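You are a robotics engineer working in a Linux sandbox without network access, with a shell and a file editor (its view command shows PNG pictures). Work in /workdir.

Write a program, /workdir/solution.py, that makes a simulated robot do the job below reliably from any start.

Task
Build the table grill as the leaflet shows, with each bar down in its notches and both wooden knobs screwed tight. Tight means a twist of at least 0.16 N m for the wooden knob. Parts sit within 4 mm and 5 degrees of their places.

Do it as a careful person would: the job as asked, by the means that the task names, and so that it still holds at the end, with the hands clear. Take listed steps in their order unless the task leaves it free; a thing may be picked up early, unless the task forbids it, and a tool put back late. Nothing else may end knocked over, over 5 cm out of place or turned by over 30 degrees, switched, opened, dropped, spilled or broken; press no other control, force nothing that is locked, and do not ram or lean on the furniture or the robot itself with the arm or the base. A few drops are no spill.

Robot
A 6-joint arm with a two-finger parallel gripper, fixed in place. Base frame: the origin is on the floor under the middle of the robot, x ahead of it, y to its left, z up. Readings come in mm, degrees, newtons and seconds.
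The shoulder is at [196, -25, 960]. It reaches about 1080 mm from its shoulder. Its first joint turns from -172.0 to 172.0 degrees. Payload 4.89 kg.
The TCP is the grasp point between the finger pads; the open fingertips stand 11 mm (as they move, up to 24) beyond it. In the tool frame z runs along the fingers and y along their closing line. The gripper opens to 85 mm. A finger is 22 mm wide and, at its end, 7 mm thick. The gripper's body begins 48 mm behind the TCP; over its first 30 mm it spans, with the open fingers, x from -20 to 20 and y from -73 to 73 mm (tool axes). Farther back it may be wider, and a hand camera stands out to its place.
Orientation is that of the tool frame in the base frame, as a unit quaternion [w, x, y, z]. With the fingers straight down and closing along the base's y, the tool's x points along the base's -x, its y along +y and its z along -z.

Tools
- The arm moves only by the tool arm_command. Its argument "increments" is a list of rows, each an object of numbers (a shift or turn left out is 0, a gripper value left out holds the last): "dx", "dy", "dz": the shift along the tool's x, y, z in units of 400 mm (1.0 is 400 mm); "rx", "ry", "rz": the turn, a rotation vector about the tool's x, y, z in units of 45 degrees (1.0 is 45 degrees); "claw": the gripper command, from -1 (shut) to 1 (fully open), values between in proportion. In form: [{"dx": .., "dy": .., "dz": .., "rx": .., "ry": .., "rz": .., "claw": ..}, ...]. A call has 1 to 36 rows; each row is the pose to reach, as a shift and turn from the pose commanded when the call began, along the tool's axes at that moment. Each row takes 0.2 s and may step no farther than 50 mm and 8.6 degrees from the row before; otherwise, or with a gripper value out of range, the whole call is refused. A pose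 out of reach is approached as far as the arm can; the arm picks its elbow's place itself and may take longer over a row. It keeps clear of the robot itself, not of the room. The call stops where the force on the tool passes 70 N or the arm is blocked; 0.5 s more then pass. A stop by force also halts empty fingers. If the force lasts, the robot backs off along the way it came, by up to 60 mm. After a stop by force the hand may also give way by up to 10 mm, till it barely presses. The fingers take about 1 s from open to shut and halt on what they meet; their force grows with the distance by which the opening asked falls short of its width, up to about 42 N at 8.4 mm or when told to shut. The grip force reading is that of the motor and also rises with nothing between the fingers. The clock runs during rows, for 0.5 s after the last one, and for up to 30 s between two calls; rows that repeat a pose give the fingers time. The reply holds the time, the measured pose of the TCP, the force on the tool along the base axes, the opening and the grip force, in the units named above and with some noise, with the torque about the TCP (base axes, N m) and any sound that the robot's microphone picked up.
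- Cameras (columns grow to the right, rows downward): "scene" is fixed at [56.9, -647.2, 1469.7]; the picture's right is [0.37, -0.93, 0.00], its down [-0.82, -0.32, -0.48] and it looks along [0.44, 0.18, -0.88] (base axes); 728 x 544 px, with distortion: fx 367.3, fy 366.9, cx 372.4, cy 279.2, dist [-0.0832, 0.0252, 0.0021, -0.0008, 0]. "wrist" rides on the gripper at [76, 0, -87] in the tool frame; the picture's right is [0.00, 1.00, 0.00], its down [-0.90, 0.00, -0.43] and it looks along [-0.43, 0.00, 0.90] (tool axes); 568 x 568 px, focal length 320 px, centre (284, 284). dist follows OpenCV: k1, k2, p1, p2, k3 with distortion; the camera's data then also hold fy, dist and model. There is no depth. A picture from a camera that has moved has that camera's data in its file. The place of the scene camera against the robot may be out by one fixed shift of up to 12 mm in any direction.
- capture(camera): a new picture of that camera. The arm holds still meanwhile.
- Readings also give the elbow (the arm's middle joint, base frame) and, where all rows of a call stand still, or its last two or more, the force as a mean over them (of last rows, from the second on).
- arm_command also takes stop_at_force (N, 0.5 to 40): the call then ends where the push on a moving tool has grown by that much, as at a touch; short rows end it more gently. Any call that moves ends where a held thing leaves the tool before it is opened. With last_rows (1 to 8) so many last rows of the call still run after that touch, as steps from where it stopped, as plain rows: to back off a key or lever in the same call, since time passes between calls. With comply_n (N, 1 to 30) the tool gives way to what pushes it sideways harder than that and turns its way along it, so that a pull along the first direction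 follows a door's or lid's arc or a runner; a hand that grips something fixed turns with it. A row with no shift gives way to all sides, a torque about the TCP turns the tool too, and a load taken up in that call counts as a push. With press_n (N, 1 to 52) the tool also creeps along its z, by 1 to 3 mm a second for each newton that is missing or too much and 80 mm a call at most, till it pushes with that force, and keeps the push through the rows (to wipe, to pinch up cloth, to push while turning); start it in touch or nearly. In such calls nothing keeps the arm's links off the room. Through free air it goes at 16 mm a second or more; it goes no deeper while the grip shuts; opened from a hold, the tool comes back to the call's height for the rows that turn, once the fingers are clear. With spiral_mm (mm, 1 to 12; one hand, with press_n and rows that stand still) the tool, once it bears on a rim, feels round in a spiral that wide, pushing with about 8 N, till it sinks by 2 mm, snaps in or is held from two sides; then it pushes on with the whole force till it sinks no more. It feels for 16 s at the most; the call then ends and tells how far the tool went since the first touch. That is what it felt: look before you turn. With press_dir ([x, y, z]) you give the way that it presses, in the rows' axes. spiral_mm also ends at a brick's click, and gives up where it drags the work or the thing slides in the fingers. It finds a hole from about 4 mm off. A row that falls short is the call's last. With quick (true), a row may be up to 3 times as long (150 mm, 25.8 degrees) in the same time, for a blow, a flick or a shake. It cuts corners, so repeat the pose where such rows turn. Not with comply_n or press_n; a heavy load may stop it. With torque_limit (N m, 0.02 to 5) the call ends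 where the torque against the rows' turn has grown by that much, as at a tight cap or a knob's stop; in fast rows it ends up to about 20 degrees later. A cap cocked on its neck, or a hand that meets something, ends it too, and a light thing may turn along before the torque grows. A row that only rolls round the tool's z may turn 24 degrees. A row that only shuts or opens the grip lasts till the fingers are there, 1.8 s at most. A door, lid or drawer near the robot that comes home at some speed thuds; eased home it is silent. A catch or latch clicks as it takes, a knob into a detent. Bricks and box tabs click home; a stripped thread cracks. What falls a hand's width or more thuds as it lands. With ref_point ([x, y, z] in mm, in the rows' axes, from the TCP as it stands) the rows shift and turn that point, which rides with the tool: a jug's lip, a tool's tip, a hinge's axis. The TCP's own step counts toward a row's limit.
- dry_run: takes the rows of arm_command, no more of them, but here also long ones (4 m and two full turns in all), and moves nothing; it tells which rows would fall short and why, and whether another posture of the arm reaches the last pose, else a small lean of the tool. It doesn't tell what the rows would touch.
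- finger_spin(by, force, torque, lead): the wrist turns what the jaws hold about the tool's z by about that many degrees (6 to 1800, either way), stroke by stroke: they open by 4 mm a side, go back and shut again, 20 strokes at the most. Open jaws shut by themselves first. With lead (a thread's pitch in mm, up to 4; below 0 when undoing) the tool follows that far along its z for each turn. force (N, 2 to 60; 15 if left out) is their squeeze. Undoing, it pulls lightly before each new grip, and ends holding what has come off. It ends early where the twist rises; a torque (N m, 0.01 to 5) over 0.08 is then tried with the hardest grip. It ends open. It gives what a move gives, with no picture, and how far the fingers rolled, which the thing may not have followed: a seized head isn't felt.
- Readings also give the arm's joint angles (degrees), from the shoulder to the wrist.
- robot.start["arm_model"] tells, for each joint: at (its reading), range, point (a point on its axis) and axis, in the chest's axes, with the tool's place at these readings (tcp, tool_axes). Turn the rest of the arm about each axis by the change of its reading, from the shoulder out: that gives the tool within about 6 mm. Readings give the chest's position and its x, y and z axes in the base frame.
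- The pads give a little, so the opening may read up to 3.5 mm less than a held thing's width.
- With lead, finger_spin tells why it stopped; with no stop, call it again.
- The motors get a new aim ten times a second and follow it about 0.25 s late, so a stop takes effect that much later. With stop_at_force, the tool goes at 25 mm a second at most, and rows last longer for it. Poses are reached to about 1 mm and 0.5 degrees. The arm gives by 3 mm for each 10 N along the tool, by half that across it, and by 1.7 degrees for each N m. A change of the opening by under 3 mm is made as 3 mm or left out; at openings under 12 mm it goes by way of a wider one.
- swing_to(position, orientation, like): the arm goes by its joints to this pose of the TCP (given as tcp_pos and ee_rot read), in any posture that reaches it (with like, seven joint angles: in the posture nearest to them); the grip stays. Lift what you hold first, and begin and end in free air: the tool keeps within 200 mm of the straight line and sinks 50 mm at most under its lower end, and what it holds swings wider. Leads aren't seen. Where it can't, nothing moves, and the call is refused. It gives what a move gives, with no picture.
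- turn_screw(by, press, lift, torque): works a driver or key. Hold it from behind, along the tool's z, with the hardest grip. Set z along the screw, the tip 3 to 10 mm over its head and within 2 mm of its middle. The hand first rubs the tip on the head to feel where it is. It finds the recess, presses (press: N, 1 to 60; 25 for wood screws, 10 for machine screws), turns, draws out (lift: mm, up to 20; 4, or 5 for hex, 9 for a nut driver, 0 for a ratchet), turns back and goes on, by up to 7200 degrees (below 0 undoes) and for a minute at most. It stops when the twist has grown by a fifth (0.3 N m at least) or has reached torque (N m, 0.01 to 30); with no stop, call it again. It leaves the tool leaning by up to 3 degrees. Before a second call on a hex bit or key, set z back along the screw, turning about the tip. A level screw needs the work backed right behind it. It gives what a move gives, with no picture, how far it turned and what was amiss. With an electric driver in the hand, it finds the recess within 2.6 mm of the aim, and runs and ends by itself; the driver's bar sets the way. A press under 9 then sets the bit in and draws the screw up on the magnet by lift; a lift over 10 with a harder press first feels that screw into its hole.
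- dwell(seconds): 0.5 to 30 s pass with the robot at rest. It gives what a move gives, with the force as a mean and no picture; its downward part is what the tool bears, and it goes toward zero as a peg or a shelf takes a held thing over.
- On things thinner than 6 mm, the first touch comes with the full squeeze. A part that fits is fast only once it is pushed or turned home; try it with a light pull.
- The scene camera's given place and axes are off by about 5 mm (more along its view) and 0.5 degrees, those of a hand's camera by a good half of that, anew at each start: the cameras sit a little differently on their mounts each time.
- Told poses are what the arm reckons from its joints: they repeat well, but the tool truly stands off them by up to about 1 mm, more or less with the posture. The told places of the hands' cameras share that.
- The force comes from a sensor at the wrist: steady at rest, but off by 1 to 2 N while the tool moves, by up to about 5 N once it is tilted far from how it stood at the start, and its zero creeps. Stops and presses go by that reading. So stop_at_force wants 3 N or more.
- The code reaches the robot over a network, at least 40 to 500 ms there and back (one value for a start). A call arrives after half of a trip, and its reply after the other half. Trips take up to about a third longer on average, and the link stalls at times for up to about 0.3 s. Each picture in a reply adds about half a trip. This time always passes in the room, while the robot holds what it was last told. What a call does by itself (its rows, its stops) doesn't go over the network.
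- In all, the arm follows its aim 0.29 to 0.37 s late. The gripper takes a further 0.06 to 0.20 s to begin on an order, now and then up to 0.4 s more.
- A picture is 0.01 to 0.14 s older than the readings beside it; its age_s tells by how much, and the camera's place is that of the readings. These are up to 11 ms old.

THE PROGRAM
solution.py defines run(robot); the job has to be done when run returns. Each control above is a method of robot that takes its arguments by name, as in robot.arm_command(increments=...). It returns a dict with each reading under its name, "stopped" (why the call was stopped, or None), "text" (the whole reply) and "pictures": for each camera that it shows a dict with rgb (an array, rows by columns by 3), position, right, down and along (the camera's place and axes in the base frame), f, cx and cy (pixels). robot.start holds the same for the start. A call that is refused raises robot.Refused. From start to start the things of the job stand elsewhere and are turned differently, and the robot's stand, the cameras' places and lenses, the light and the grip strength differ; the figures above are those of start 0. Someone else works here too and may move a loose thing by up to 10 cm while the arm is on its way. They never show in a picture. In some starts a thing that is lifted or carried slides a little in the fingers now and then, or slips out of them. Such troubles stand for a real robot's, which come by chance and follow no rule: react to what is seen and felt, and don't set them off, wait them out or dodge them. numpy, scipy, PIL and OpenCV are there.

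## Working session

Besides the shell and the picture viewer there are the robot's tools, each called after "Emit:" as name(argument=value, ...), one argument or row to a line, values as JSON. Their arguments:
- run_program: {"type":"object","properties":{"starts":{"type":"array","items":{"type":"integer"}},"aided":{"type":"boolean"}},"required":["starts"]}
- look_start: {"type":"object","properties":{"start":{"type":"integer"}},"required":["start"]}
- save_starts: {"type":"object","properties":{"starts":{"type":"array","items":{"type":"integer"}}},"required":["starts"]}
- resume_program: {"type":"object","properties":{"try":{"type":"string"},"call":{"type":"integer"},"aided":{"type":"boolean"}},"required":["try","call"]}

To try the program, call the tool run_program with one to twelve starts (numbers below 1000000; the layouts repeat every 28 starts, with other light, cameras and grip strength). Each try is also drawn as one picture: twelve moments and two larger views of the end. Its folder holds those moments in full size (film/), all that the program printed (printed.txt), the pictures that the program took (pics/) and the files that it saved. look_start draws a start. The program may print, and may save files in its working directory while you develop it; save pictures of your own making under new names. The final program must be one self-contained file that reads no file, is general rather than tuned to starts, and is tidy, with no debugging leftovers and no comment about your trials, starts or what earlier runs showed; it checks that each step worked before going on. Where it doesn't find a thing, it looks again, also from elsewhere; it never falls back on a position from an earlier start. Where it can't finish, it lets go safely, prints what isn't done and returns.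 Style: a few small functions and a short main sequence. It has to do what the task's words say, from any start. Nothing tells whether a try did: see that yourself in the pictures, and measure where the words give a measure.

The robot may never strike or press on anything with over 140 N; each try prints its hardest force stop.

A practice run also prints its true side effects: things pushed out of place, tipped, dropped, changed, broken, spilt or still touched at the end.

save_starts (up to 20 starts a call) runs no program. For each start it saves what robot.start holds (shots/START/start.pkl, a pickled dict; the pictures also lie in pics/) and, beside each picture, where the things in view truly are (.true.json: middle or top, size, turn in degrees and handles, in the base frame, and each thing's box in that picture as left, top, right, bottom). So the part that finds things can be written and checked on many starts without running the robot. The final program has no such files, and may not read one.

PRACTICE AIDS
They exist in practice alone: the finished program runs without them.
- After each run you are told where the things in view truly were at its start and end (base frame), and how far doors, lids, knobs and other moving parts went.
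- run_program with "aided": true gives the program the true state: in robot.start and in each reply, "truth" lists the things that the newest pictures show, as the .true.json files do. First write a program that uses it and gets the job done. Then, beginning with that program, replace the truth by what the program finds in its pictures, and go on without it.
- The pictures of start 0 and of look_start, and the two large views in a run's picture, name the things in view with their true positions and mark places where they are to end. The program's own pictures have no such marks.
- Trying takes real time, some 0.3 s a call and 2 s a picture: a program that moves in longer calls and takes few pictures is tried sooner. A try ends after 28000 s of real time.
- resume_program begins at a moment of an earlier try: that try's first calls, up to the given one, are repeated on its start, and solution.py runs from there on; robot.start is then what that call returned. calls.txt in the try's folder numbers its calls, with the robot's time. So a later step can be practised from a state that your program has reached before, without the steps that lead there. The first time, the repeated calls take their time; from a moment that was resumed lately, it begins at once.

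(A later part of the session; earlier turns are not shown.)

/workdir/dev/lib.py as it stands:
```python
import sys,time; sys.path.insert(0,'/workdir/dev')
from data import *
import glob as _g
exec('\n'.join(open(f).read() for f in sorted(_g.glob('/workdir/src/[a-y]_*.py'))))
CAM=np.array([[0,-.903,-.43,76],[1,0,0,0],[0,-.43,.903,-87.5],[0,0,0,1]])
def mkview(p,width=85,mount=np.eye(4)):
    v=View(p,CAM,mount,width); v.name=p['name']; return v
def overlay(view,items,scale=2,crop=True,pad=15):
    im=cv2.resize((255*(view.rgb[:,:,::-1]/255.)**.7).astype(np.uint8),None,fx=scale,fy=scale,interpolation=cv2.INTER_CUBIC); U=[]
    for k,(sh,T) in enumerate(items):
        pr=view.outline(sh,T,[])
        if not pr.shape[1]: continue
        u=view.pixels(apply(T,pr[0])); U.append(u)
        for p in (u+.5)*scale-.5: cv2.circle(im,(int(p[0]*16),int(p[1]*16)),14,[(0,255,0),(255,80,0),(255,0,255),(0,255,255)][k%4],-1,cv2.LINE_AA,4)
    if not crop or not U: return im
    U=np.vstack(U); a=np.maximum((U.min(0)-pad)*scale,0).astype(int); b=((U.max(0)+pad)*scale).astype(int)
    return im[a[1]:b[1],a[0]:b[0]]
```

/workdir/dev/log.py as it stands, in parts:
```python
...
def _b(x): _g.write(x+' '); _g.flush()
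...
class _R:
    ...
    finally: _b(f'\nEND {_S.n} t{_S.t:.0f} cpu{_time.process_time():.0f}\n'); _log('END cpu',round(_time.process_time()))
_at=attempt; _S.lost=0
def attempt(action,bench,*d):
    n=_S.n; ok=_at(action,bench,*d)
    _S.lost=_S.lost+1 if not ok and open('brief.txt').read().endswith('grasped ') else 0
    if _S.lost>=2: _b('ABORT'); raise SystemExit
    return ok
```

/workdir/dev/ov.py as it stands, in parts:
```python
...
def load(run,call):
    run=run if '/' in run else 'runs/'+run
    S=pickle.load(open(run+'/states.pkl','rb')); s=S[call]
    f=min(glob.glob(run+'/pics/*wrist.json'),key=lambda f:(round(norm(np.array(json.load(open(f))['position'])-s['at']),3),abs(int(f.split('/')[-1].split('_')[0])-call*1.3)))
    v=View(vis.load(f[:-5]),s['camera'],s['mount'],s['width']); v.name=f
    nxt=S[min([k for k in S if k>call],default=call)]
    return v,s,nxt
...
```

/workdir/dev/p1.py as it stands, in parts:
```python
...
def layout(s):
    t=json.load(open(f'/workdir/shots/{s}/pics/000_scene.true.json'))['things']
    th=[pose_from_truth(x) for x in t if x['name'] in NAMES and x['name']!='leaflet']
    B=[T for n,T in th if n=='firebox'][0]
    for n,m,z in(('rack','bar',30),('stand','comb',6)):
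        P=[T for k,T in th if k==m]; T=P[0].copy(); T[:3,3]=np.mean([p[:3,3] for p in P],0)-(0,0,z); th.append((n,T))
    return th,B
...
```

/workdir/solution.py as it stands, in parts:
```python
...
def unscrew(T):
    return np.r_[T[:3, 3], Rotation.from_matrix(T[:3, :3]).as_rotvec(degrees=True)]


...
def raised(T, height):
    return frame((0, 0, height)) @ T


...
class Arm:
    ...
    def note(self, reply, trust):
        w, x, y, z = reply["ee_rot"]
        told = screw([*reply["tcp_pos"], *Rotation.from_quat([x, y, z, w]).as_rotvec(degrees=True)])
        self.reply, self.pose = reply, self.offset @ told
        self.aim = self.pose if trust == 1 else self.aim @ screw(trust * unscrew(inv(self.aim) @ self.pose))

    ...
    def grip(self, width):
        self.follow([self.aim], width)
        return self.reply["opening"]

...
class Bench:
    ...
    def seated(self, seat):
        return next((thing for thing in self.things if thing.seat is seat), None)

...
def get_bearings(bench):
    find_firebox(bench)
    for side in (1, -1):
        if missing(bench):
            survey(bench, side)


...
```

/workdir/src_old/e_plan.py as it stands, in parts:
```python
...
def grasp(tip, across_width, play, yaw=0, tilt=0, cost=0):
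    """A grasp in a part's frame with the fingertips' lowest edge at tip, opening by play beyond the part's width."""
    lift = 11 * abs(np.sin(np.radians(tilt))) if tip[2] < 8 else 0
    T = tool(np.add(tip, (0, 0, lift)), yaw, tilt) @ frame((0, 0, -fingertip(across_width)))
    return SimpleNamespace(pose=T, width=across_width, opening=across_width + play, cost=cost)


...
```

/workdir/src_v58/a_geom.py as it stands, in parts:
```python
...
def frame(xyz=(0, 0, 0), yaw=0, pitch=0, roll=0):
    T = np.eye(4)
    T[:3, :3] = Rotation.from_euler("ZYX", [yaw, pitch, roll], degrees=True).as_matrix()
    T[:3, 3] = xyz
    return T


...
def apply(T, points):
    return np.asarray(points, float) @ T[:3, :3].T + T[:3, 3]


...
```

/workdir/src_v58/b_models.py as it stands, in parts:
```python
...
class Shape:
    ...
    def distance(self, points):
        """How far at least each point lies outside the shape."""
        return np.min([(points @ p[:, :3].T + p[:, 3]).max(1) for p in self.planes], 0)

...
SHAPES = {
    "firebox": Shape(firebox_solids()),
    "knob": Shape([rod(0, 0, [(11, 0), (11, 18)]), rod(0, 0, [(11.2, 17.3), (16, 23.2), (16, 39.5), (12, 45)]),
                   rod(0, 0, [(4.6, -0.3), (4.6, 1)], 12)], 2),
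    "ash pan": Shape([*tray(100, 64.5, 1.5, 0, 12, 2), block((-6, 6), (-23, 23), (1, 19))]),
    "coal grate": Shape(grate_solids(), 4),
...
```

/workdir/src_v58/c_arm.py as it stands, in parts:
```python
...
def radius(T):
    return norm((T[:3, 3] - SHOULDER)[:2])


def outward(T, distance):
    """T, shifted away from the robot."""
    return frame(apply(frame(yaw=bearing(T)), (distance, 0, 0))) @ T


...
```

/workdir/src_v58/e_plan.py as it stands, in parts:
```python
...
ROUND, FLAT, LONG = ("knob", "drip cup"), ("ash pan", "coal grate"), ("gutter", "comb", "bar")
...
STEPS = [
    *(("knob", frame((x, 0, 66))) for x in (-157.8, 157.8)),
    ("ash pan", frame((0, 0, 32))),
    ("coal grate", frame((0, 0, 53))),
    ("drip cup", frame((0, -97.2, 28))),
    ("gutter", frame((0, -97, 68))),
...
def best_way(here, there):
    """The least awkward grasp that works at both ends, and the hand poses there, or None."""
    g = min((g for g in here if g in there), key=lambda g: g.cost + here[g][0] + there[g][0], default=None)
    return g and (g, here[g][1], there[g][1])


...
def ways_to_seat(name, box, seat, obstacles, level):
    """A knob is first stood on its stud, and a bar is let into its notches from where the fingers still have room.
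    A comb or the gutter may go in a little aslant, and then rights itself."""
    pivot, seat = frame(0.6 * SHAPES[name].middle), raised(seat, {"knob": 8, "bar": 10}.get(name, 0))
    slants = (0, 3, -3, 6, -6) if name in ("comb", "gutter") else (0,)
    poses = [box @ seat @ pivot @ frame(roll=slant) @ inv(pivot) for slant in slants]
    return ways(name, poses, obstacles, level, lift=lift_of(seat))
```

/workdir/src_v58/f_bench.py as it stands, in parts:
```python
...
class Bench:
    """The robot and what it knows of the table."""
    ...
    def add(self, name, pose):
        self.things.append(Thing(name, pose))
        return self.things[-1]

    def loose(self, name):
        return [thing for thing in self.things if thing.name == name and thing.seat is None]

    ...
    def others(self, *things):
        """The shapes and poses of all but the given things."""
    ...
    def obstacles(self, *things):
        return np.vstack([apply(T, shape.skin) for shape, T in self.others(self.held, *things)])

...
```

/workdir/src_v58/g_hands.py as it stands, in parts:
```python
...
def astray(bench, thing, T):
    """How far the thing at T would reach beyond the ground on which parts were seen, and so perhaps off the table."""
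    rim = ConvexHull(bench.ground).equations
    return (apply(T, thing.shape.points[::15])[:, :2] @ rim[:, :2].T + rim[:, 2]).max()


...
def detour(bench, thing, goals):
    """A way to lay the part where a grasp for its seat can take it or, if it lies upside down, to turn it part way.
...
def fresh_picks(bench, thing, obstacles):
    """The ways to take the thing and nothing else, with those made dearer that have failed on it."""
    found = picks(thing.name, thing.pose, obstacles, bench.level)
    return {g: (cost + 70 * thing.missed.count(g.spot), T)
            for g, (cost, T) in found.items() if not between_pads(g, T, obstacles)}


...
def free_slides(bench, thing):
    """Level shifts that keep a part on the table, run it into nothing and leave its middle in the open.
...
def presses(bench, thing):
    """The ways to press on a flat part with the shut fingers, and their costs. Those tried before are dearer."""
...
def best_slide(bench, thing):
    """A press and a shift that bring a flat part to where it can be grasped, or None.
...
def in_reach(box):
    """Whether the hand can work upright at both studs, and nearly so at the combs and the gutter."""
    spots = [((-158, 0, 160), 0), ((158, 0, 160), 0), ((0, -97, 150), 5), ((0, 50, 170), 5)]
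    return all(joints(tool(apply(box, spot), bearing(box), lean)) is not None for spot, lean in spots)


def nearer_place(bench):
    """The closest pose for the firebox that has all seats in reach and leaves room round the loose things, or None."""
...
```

View /workdir/t.png

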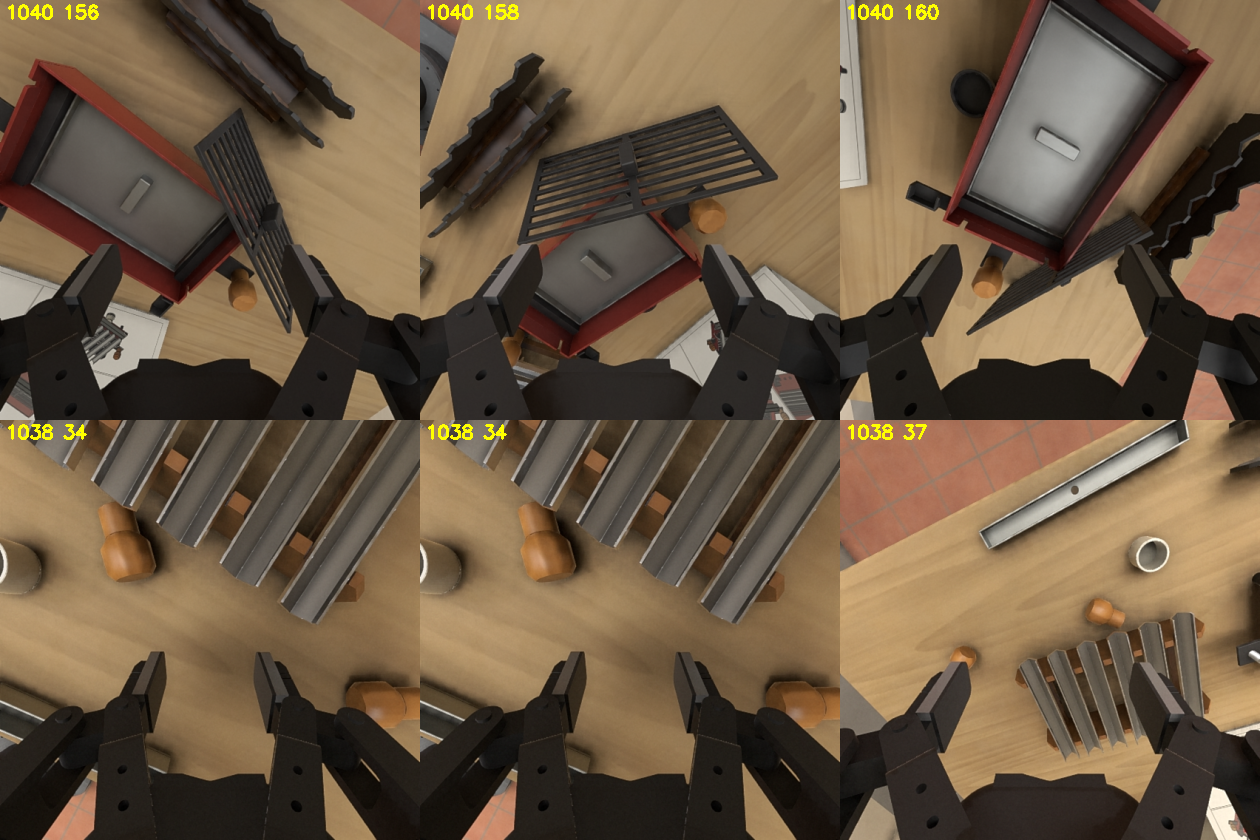

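```bash
cd /workdir; export OMP_NUM_THREADS=1 OPENBLAS_NUM_THREADS=1; cat > dev/mover.py <<'E'
# planning only: small parts moved by up to 100 mm. usage: mover.py "range(28)" n names
from p1 import *
def setup(s,name):
    th,B=layout(s); b=Bench.__new__(Bench); b.things=[]; b.held=None; b.level=750
    for n,T in th: b.add(n,T)
    b.box=next(t for t in b.things if t.name=='firebox')
    b.ground=np.vstack([apply(T,SHAPES[n].points)[:,:2] for n,T in th if n not in('firebox','leaflet','rack','stand')])
    if not in_reach(outward(b.box.pose,1)):
        g=nearer_place(b); b.box.pose=b.box.pose if g is None else g
    for n,seat in STEPS:
        if n==name: return b,seat
        (b.loose(n) or [b.add(n,frame())])[0].seat=seat
def moved(a):
    s,k,name=a; rng=np.random.default_rng(100*s+k); b,seat=setup(s,name)
    if not b.loose(name): return None,None,None
    t=b.loose(name)[k%len(b.loose(name))]; others=b.others(t); obs=b.obstacles(t); mid=frame((*apply(t.pose,t.shape.middle)[:2],0))
    while 1:
        T=frame(apply(frame(yaw=rng.uniform(0,360)),(rng.uniform(50,100),0,0)))@mid@frame(yaw=rng.uniform(-1,1)*(180 if name in ROUND else 40))@inv(mid)@t.pose
        P=apply(T,t.shape.skin); gap=min(sh.distance(apply(inv(Q),P)).min() for sh,Q in others); gap=min(gap,t.shape.distance(apply(inv(T),obs)).min())
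        if gap>3 and astray(b,t,T)<70 and cdist(P[:,:2],obs[::3,:2]).min()>1: t.pose=T; return b,t,seat
def plan(b,t,seat):
    name=t.name; obs=b.obstacles(t); out=''; L=lambda T:'%.0f'%np.degrees(np.arccos(-T[2,2]*.99999)); goals=ways_to_seat(name,b.box.pose,seat,obs,750)
    for _ in range(4):
        starts=fresh_picks(b,t,obs); direct=best_way(starts,goals)
        if direct: return out+f' direct{L(direct[1])}'
        if way:=detour(b,t,goals): out+=f' detour{L(way[1])}'; t.pose=way[2]@inv(way[0].pose); continue
        if not (sl:=best_slide(b,t)) : return out+f' FAIL starts {len(starts)} presses {len(presses(b,t))} slides {len(free_slides(b,t))}'
        g,sh=sl; out+=f' haul{L(g.pose)}/{norm(sh[:2,3]):.0f}mm'; t.pose=sh@t.pose
    return out+' FAIL loops'
def job(a):
    b,t,seat=moved(a)
    if b is None: return 'none'
    near=min((cdist(apply(t.pose,t.shape.points[::3])[:,:2],apply(o.pose,o.shape.skin[::3])[:,:2]).min(),o.name) for o in b.things if o is not t)
    return f'{a} {near[1]} {near[0]:.0f}:'+plan(b,t,seat)
if __name__=='__main__':
    from multiprocessing import Pool
    for r in Pool(2).imap(job,[(s,k,n) for n in sys.argv[3].split(',') for s in eval(sys.argv[1]) for k in range(int(sys.argv[2]))]): print(r,flush=True)
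E
cd dev; time timeout 570 python mover.py "range(28)" 6 "knob,drip cup,gutter" > /tmp/mv1.txt; for n in knob cup gutter; do echo $n $(grep -c "$n')" /tmp/mv1.txt) $(grep "$n')" /tmp/mv1.txt | grep -cE 'FAIL|haul'); done; grep -E 'FAIL|haul' /tmp/mv1.txt
```

```text
knob 112 13
cup 0 0
gutter 0 0
(1, 0, 'knob') bar 13: FAIL starts 0 presses 0 slides 9
(1, 2, 'knob') rack 33: FAIL starts 0 presses 0 slides 20
(1, 3, 'knob') gutter 8: FAIL starts 0 presses 0 slides 30
(2, 4, 'knob') bar 26: FAIL starts 0 presses 0 slides 40
(2, 5, 'knob') rack 77: FAIL starts 0 presses 0 slides 43
(3, 0, 'knob') bar 19: FAIL starts 0 presses 0 slides 30
(5, 2, 'knob') knob 9: FAIL starts 0 presses 0 slides 36
(8, 1, 'knob') gutter 4: FAIL starts 0 presses 0 slides 55
(9, 3, 'knob') bar 26: FAIL starts 0 presses 0 slides 18
(10, 5, 'knob') rack 21: FAIL starts 0 presses 0 slides 34
(14, 3, 'knob') gutter 3: FAIL starts 0 presses 0 slides 23
(18, 0, 'knob') knob 5: FAIL starts 0 presses 0 slides 20
(18, 2, 'knob') gutter 12: FAIL starts 0 presses 0 slides 25
real	9m30.008s
user	0m0.759s
sys	0m0.204s
```

```bash
cd /workdir/dev; export OMP_NUM_THREADS=1 OPENBLAS_NUM_THREADS=1; tail -3 /tmp/mv1.txt; sed -n 1,40p data.py; cat > m2.py <<'E'
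from mover import *
import matplotlib; matplotlib.use('Agg')
E
python -c "import matplotlib" ; cat > m2.py <<'E'
from mover import *
def draw(b,t,extra=(),half=130,n=300,txt=''):
    im=np.full((n,n,3),255,np.uint8); c=apply(t.pose,t.shape.middle)[:2]; k=n/2/half
    px=lambda P:(((P[:,:2]-c)*k)[:,::-1]*(-1,-1)+n/2).astype(np.int32)
    for sh,T,col in [(o.shape,o.pose,(0,140,255) if o is t else (150,150,150) if o.name!='bar' else (100,100,60)) for o in sorted(b.things,key=lambda o:(o is t,o.pose[2,3]))]+list(extra):
        for so in sh.solids: cv2.fillConvexPoly(im,cv2.convexHull(px(apply(T,so))),col)
    cv2.putText(im,txt,(3,14),0,.45,(0,0,200),1); cv2.rectangle(im,(0,0),(n-1,n-1),0); return im
if __name__=='__main__':
    I=[]
    for l in open('/tmp/mv1.txt'):
        if 'FAIL' in l:
            a=eval(l[:l.index(')')+1]); b,t,seat=moved(a); I.append(draw(b,t,txt=f'{a[:2]} r{radius(t.pose):.0f} z{apply(t.pose,t.shape.points)[:,2].min():.1f}'))
    I+=[I[0]*0]*(-len(I)%5); cv2.imwrite('../t.png',np.vstack([np.hstack(I[i:i+5]) for i in range(0,len(I),5)]))
E
timeout 200 python m2.py
```

```text
(18, 1, 'knob') gutter 30: direct30
(18, 2, 'knob') gutter 12: FAIL starts 0 presses 0 slides 25
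(18, 3, 'knob') knob 18: direct20
import json,glob,numpy as np,cv2,sys
sys.path.insert(0,'/workdir/dev')
import vis
np.set_printoptions(precision=2,suppress=True,linewidth=200)
from scipy.spatial.transform import Rotation as Rot
def fr(xyz=(0,0,0),yaw=0,pitch=0,roll=0):
    T=np.eye(4); T[:3,:3]=Rot.from_euler('ZYX',[yaw,pitch,roll],degrees=True).as_matrix(); T[:3,3]=xyz; return T
NAMES={'grill firebox':'firebox','wooden knob':'knob','ash pan':'ash pan','coal grate':'coal grate','drip cup':'drip cup','fat gutter':'gutter','notched comb':'comb','grill bar':'bar','leaflet':'leaflet'}
def pose_from_truth(t):
    n=NAMES[t['name']]; c=t['centre']; T=fr((c[0],c[1],t['foot_top_z'][0]),t['yaw'])
    if n=='firebox': T=T@fr((0,24.5,0))
    if n=='leaflet': T=T@fr((0,-96.5,0),90)
    if n=='knob' and t['tilt']>45: T=fr(c,t['yaw'])@fr(pitch=-90)@fr((0,0,-22.5))
    return n,T
def truth(run): return [pose_from_truth(t) for t in json.load(open(run+'/truth.json')) if t['name'] in NAMES]
def pics(run): return [vis.load(f) for f in sorted(glob.glob(run+'/pics/*wrist.png'))]
RUNS=sorted(glob.glob('/workdir/runs/01[34]_start*'))Traceback (most recent call last):
  File "<string>", line 1, in <module>
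    import matplotlib
ModuleNotFoundError: No module named 'matplotlib'
```

View /workdir/t.png

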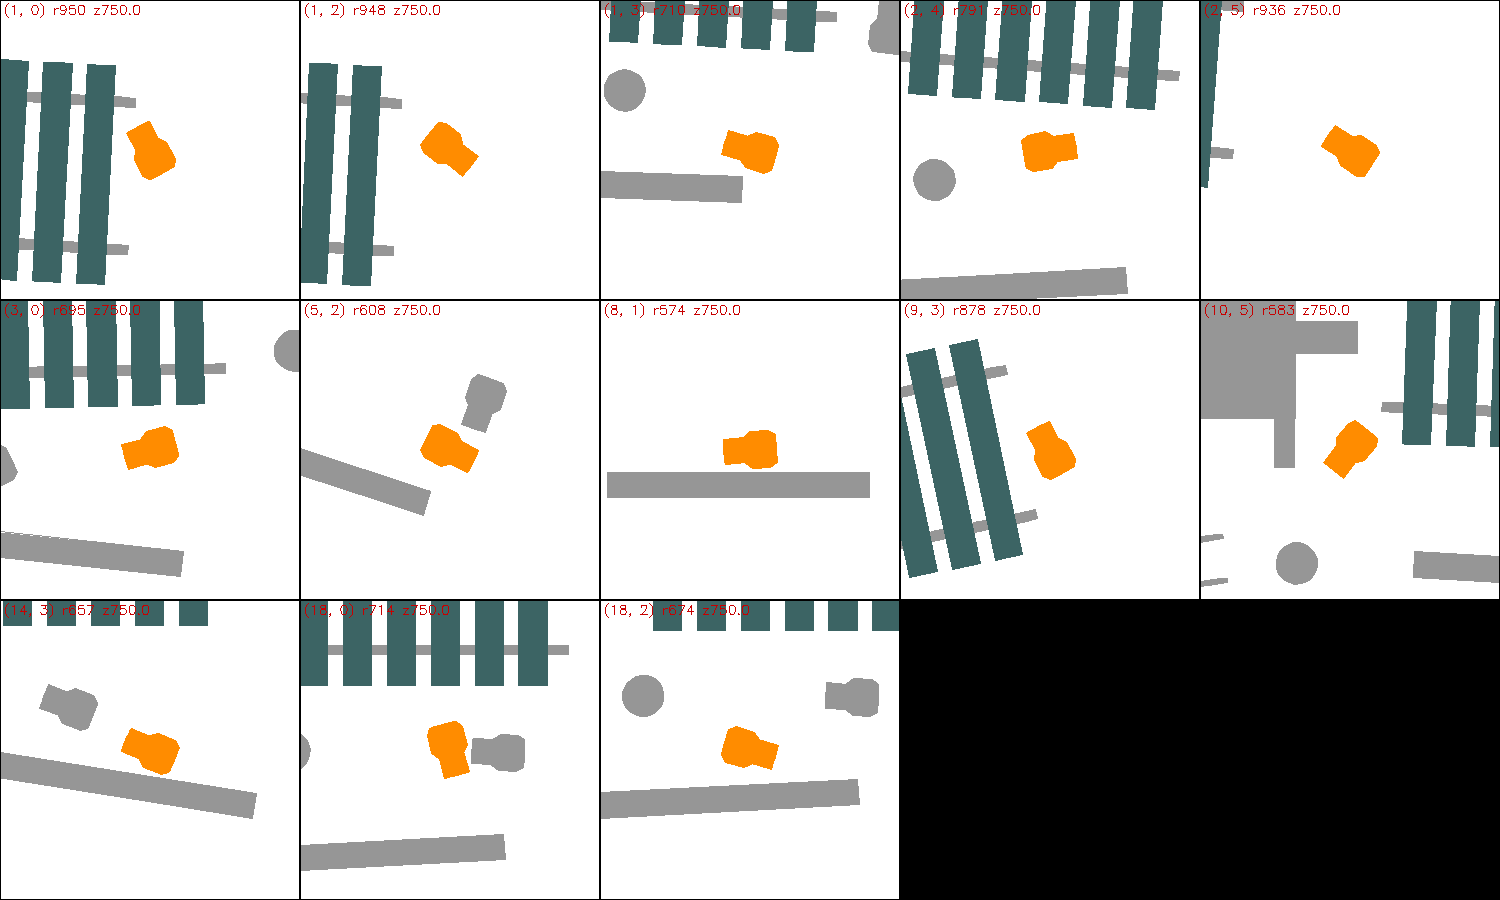

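```bash
cd /workdir; cat > dev/inj2.py <<'E'

# ---- dev: let go in mid-carry.  _inject({name: times}, steps)
def _inject(TIMES, steps=None, lo=0.35):
    global put
    old = put; count = {}
    if steps: STEPS[:] = [STEPS[i] for i in steps]
    def put(b, seat):
        t, arm = b.held, b.arm
        if count.get(id(t), 0) >= TIMES.get(t.name, 0): return old(b, seat)
        count[id(t)] = count.get(id(t), 0) + 1; rng = np.random.default_rng(int(abs(b.box.pose[0, 3]) * 1000))
        follow = arm.follow
        def cut(poses, width=None):
            arm.follow = follow; k = max(int(rng.uniform(lo, 1) * len(poses)) - 2, 1); poses = [*poses, poses[-1], poses[-1]]
            rows = [dict(zip(("dx", "dy", "dz", "rx", "ry", "rz"), (unscrew(inv(arm.aim) @ T) / np.repeat([400, 45], 3)).tolist()), claw=-1 if i < k - 1 else (t.grasp.width + 10) / 42.5 - 1) for i, T in enumerate(poses[:k + 2])]
            if len(rows) > 36 or max(norm([r['rx'], r['ry'], r['rz']]) for r in rows) > 3.7: follow(poses[:k]); follow(poses[k:k + 2], t.grasp.width + 10)
            else: arm.note(b.robot.arm_command(increments=rows), 1)
            follow([arm.aim] * 3, t.grasp.width + 30); P = arm.aim; follow([raised(P, 30), raised(P, 60)]); arm.grip(0); follow([raised(P, 30), P]); _b(f'DROP{_S.n}')
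            return False
        arm.follow = cut
        return old(b, seat)
def run(robot):
    try:
        b = Bench(_R(robot)); get_bearings(b)
        for name, seat in STEPS:
            for k in range(14):
                attempt(build_in, b, name, seat)
                if b.seated(seat) and b.seated(seat).checked: break
            else: _b('GAVEUP'); break
    except SystemExit: print('aborted')
    finally: _b(f'\nEND {_S.n} t{_S.t:.0f} cpu{_time.process_time():.0f}\n')
E
cat > dev/mki.sh <<'E'
cd /workdir; cat src/*.py dev/log.py dev/inj2.py > solution.py; echo "_inject($1)" >> solution.py; cd /tmp && python3 -c "import sys; sys.path.insert(0,'/workdir'); import solution"
E
sed -i "s/_S.lost>=2/_S.lost>=_S.patience/; s/^_at=attempt; _S.lost=0/_at=attempt; _S.lost=0; _S.patience=1/" dev/log.py
sh dev/mki.sh '{"ash pan":2,"coal grate":4},[0,1,2,3]'; python - <<'E'
import pickle
S=pickle.load(open('/workdir/runs/057_start42/states.pkl','rb')); s=S[max(S)]
for t in s['truth'][:3]: print(t)
E
```

```text
{'name': 'grill firebox', 'centre': [879.0, 188.0, 793.0], 'size': [344.0, 189.0, 86.0], 'yaw': -80.0, 'tilt': 0, 'foot_top_z': [750.0, 836.0]}
{'name': 'ash pan', 'centre': [904.0, 192.0, 791.0], 'size': [200.0, 129.0, 19.0], 'yaw': -80.0, 'tilt': 0, 'foot_top_z': [782.0, 801.0]}
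{'name': 'coal grate', 'centre': [903.0, 192.0, 813.0], 'size': [226.0, 130.0, 21.0], 'yaw': -80.0, 'tilt': 0, 'foot_top_z': [803.0, 824.0]}
```

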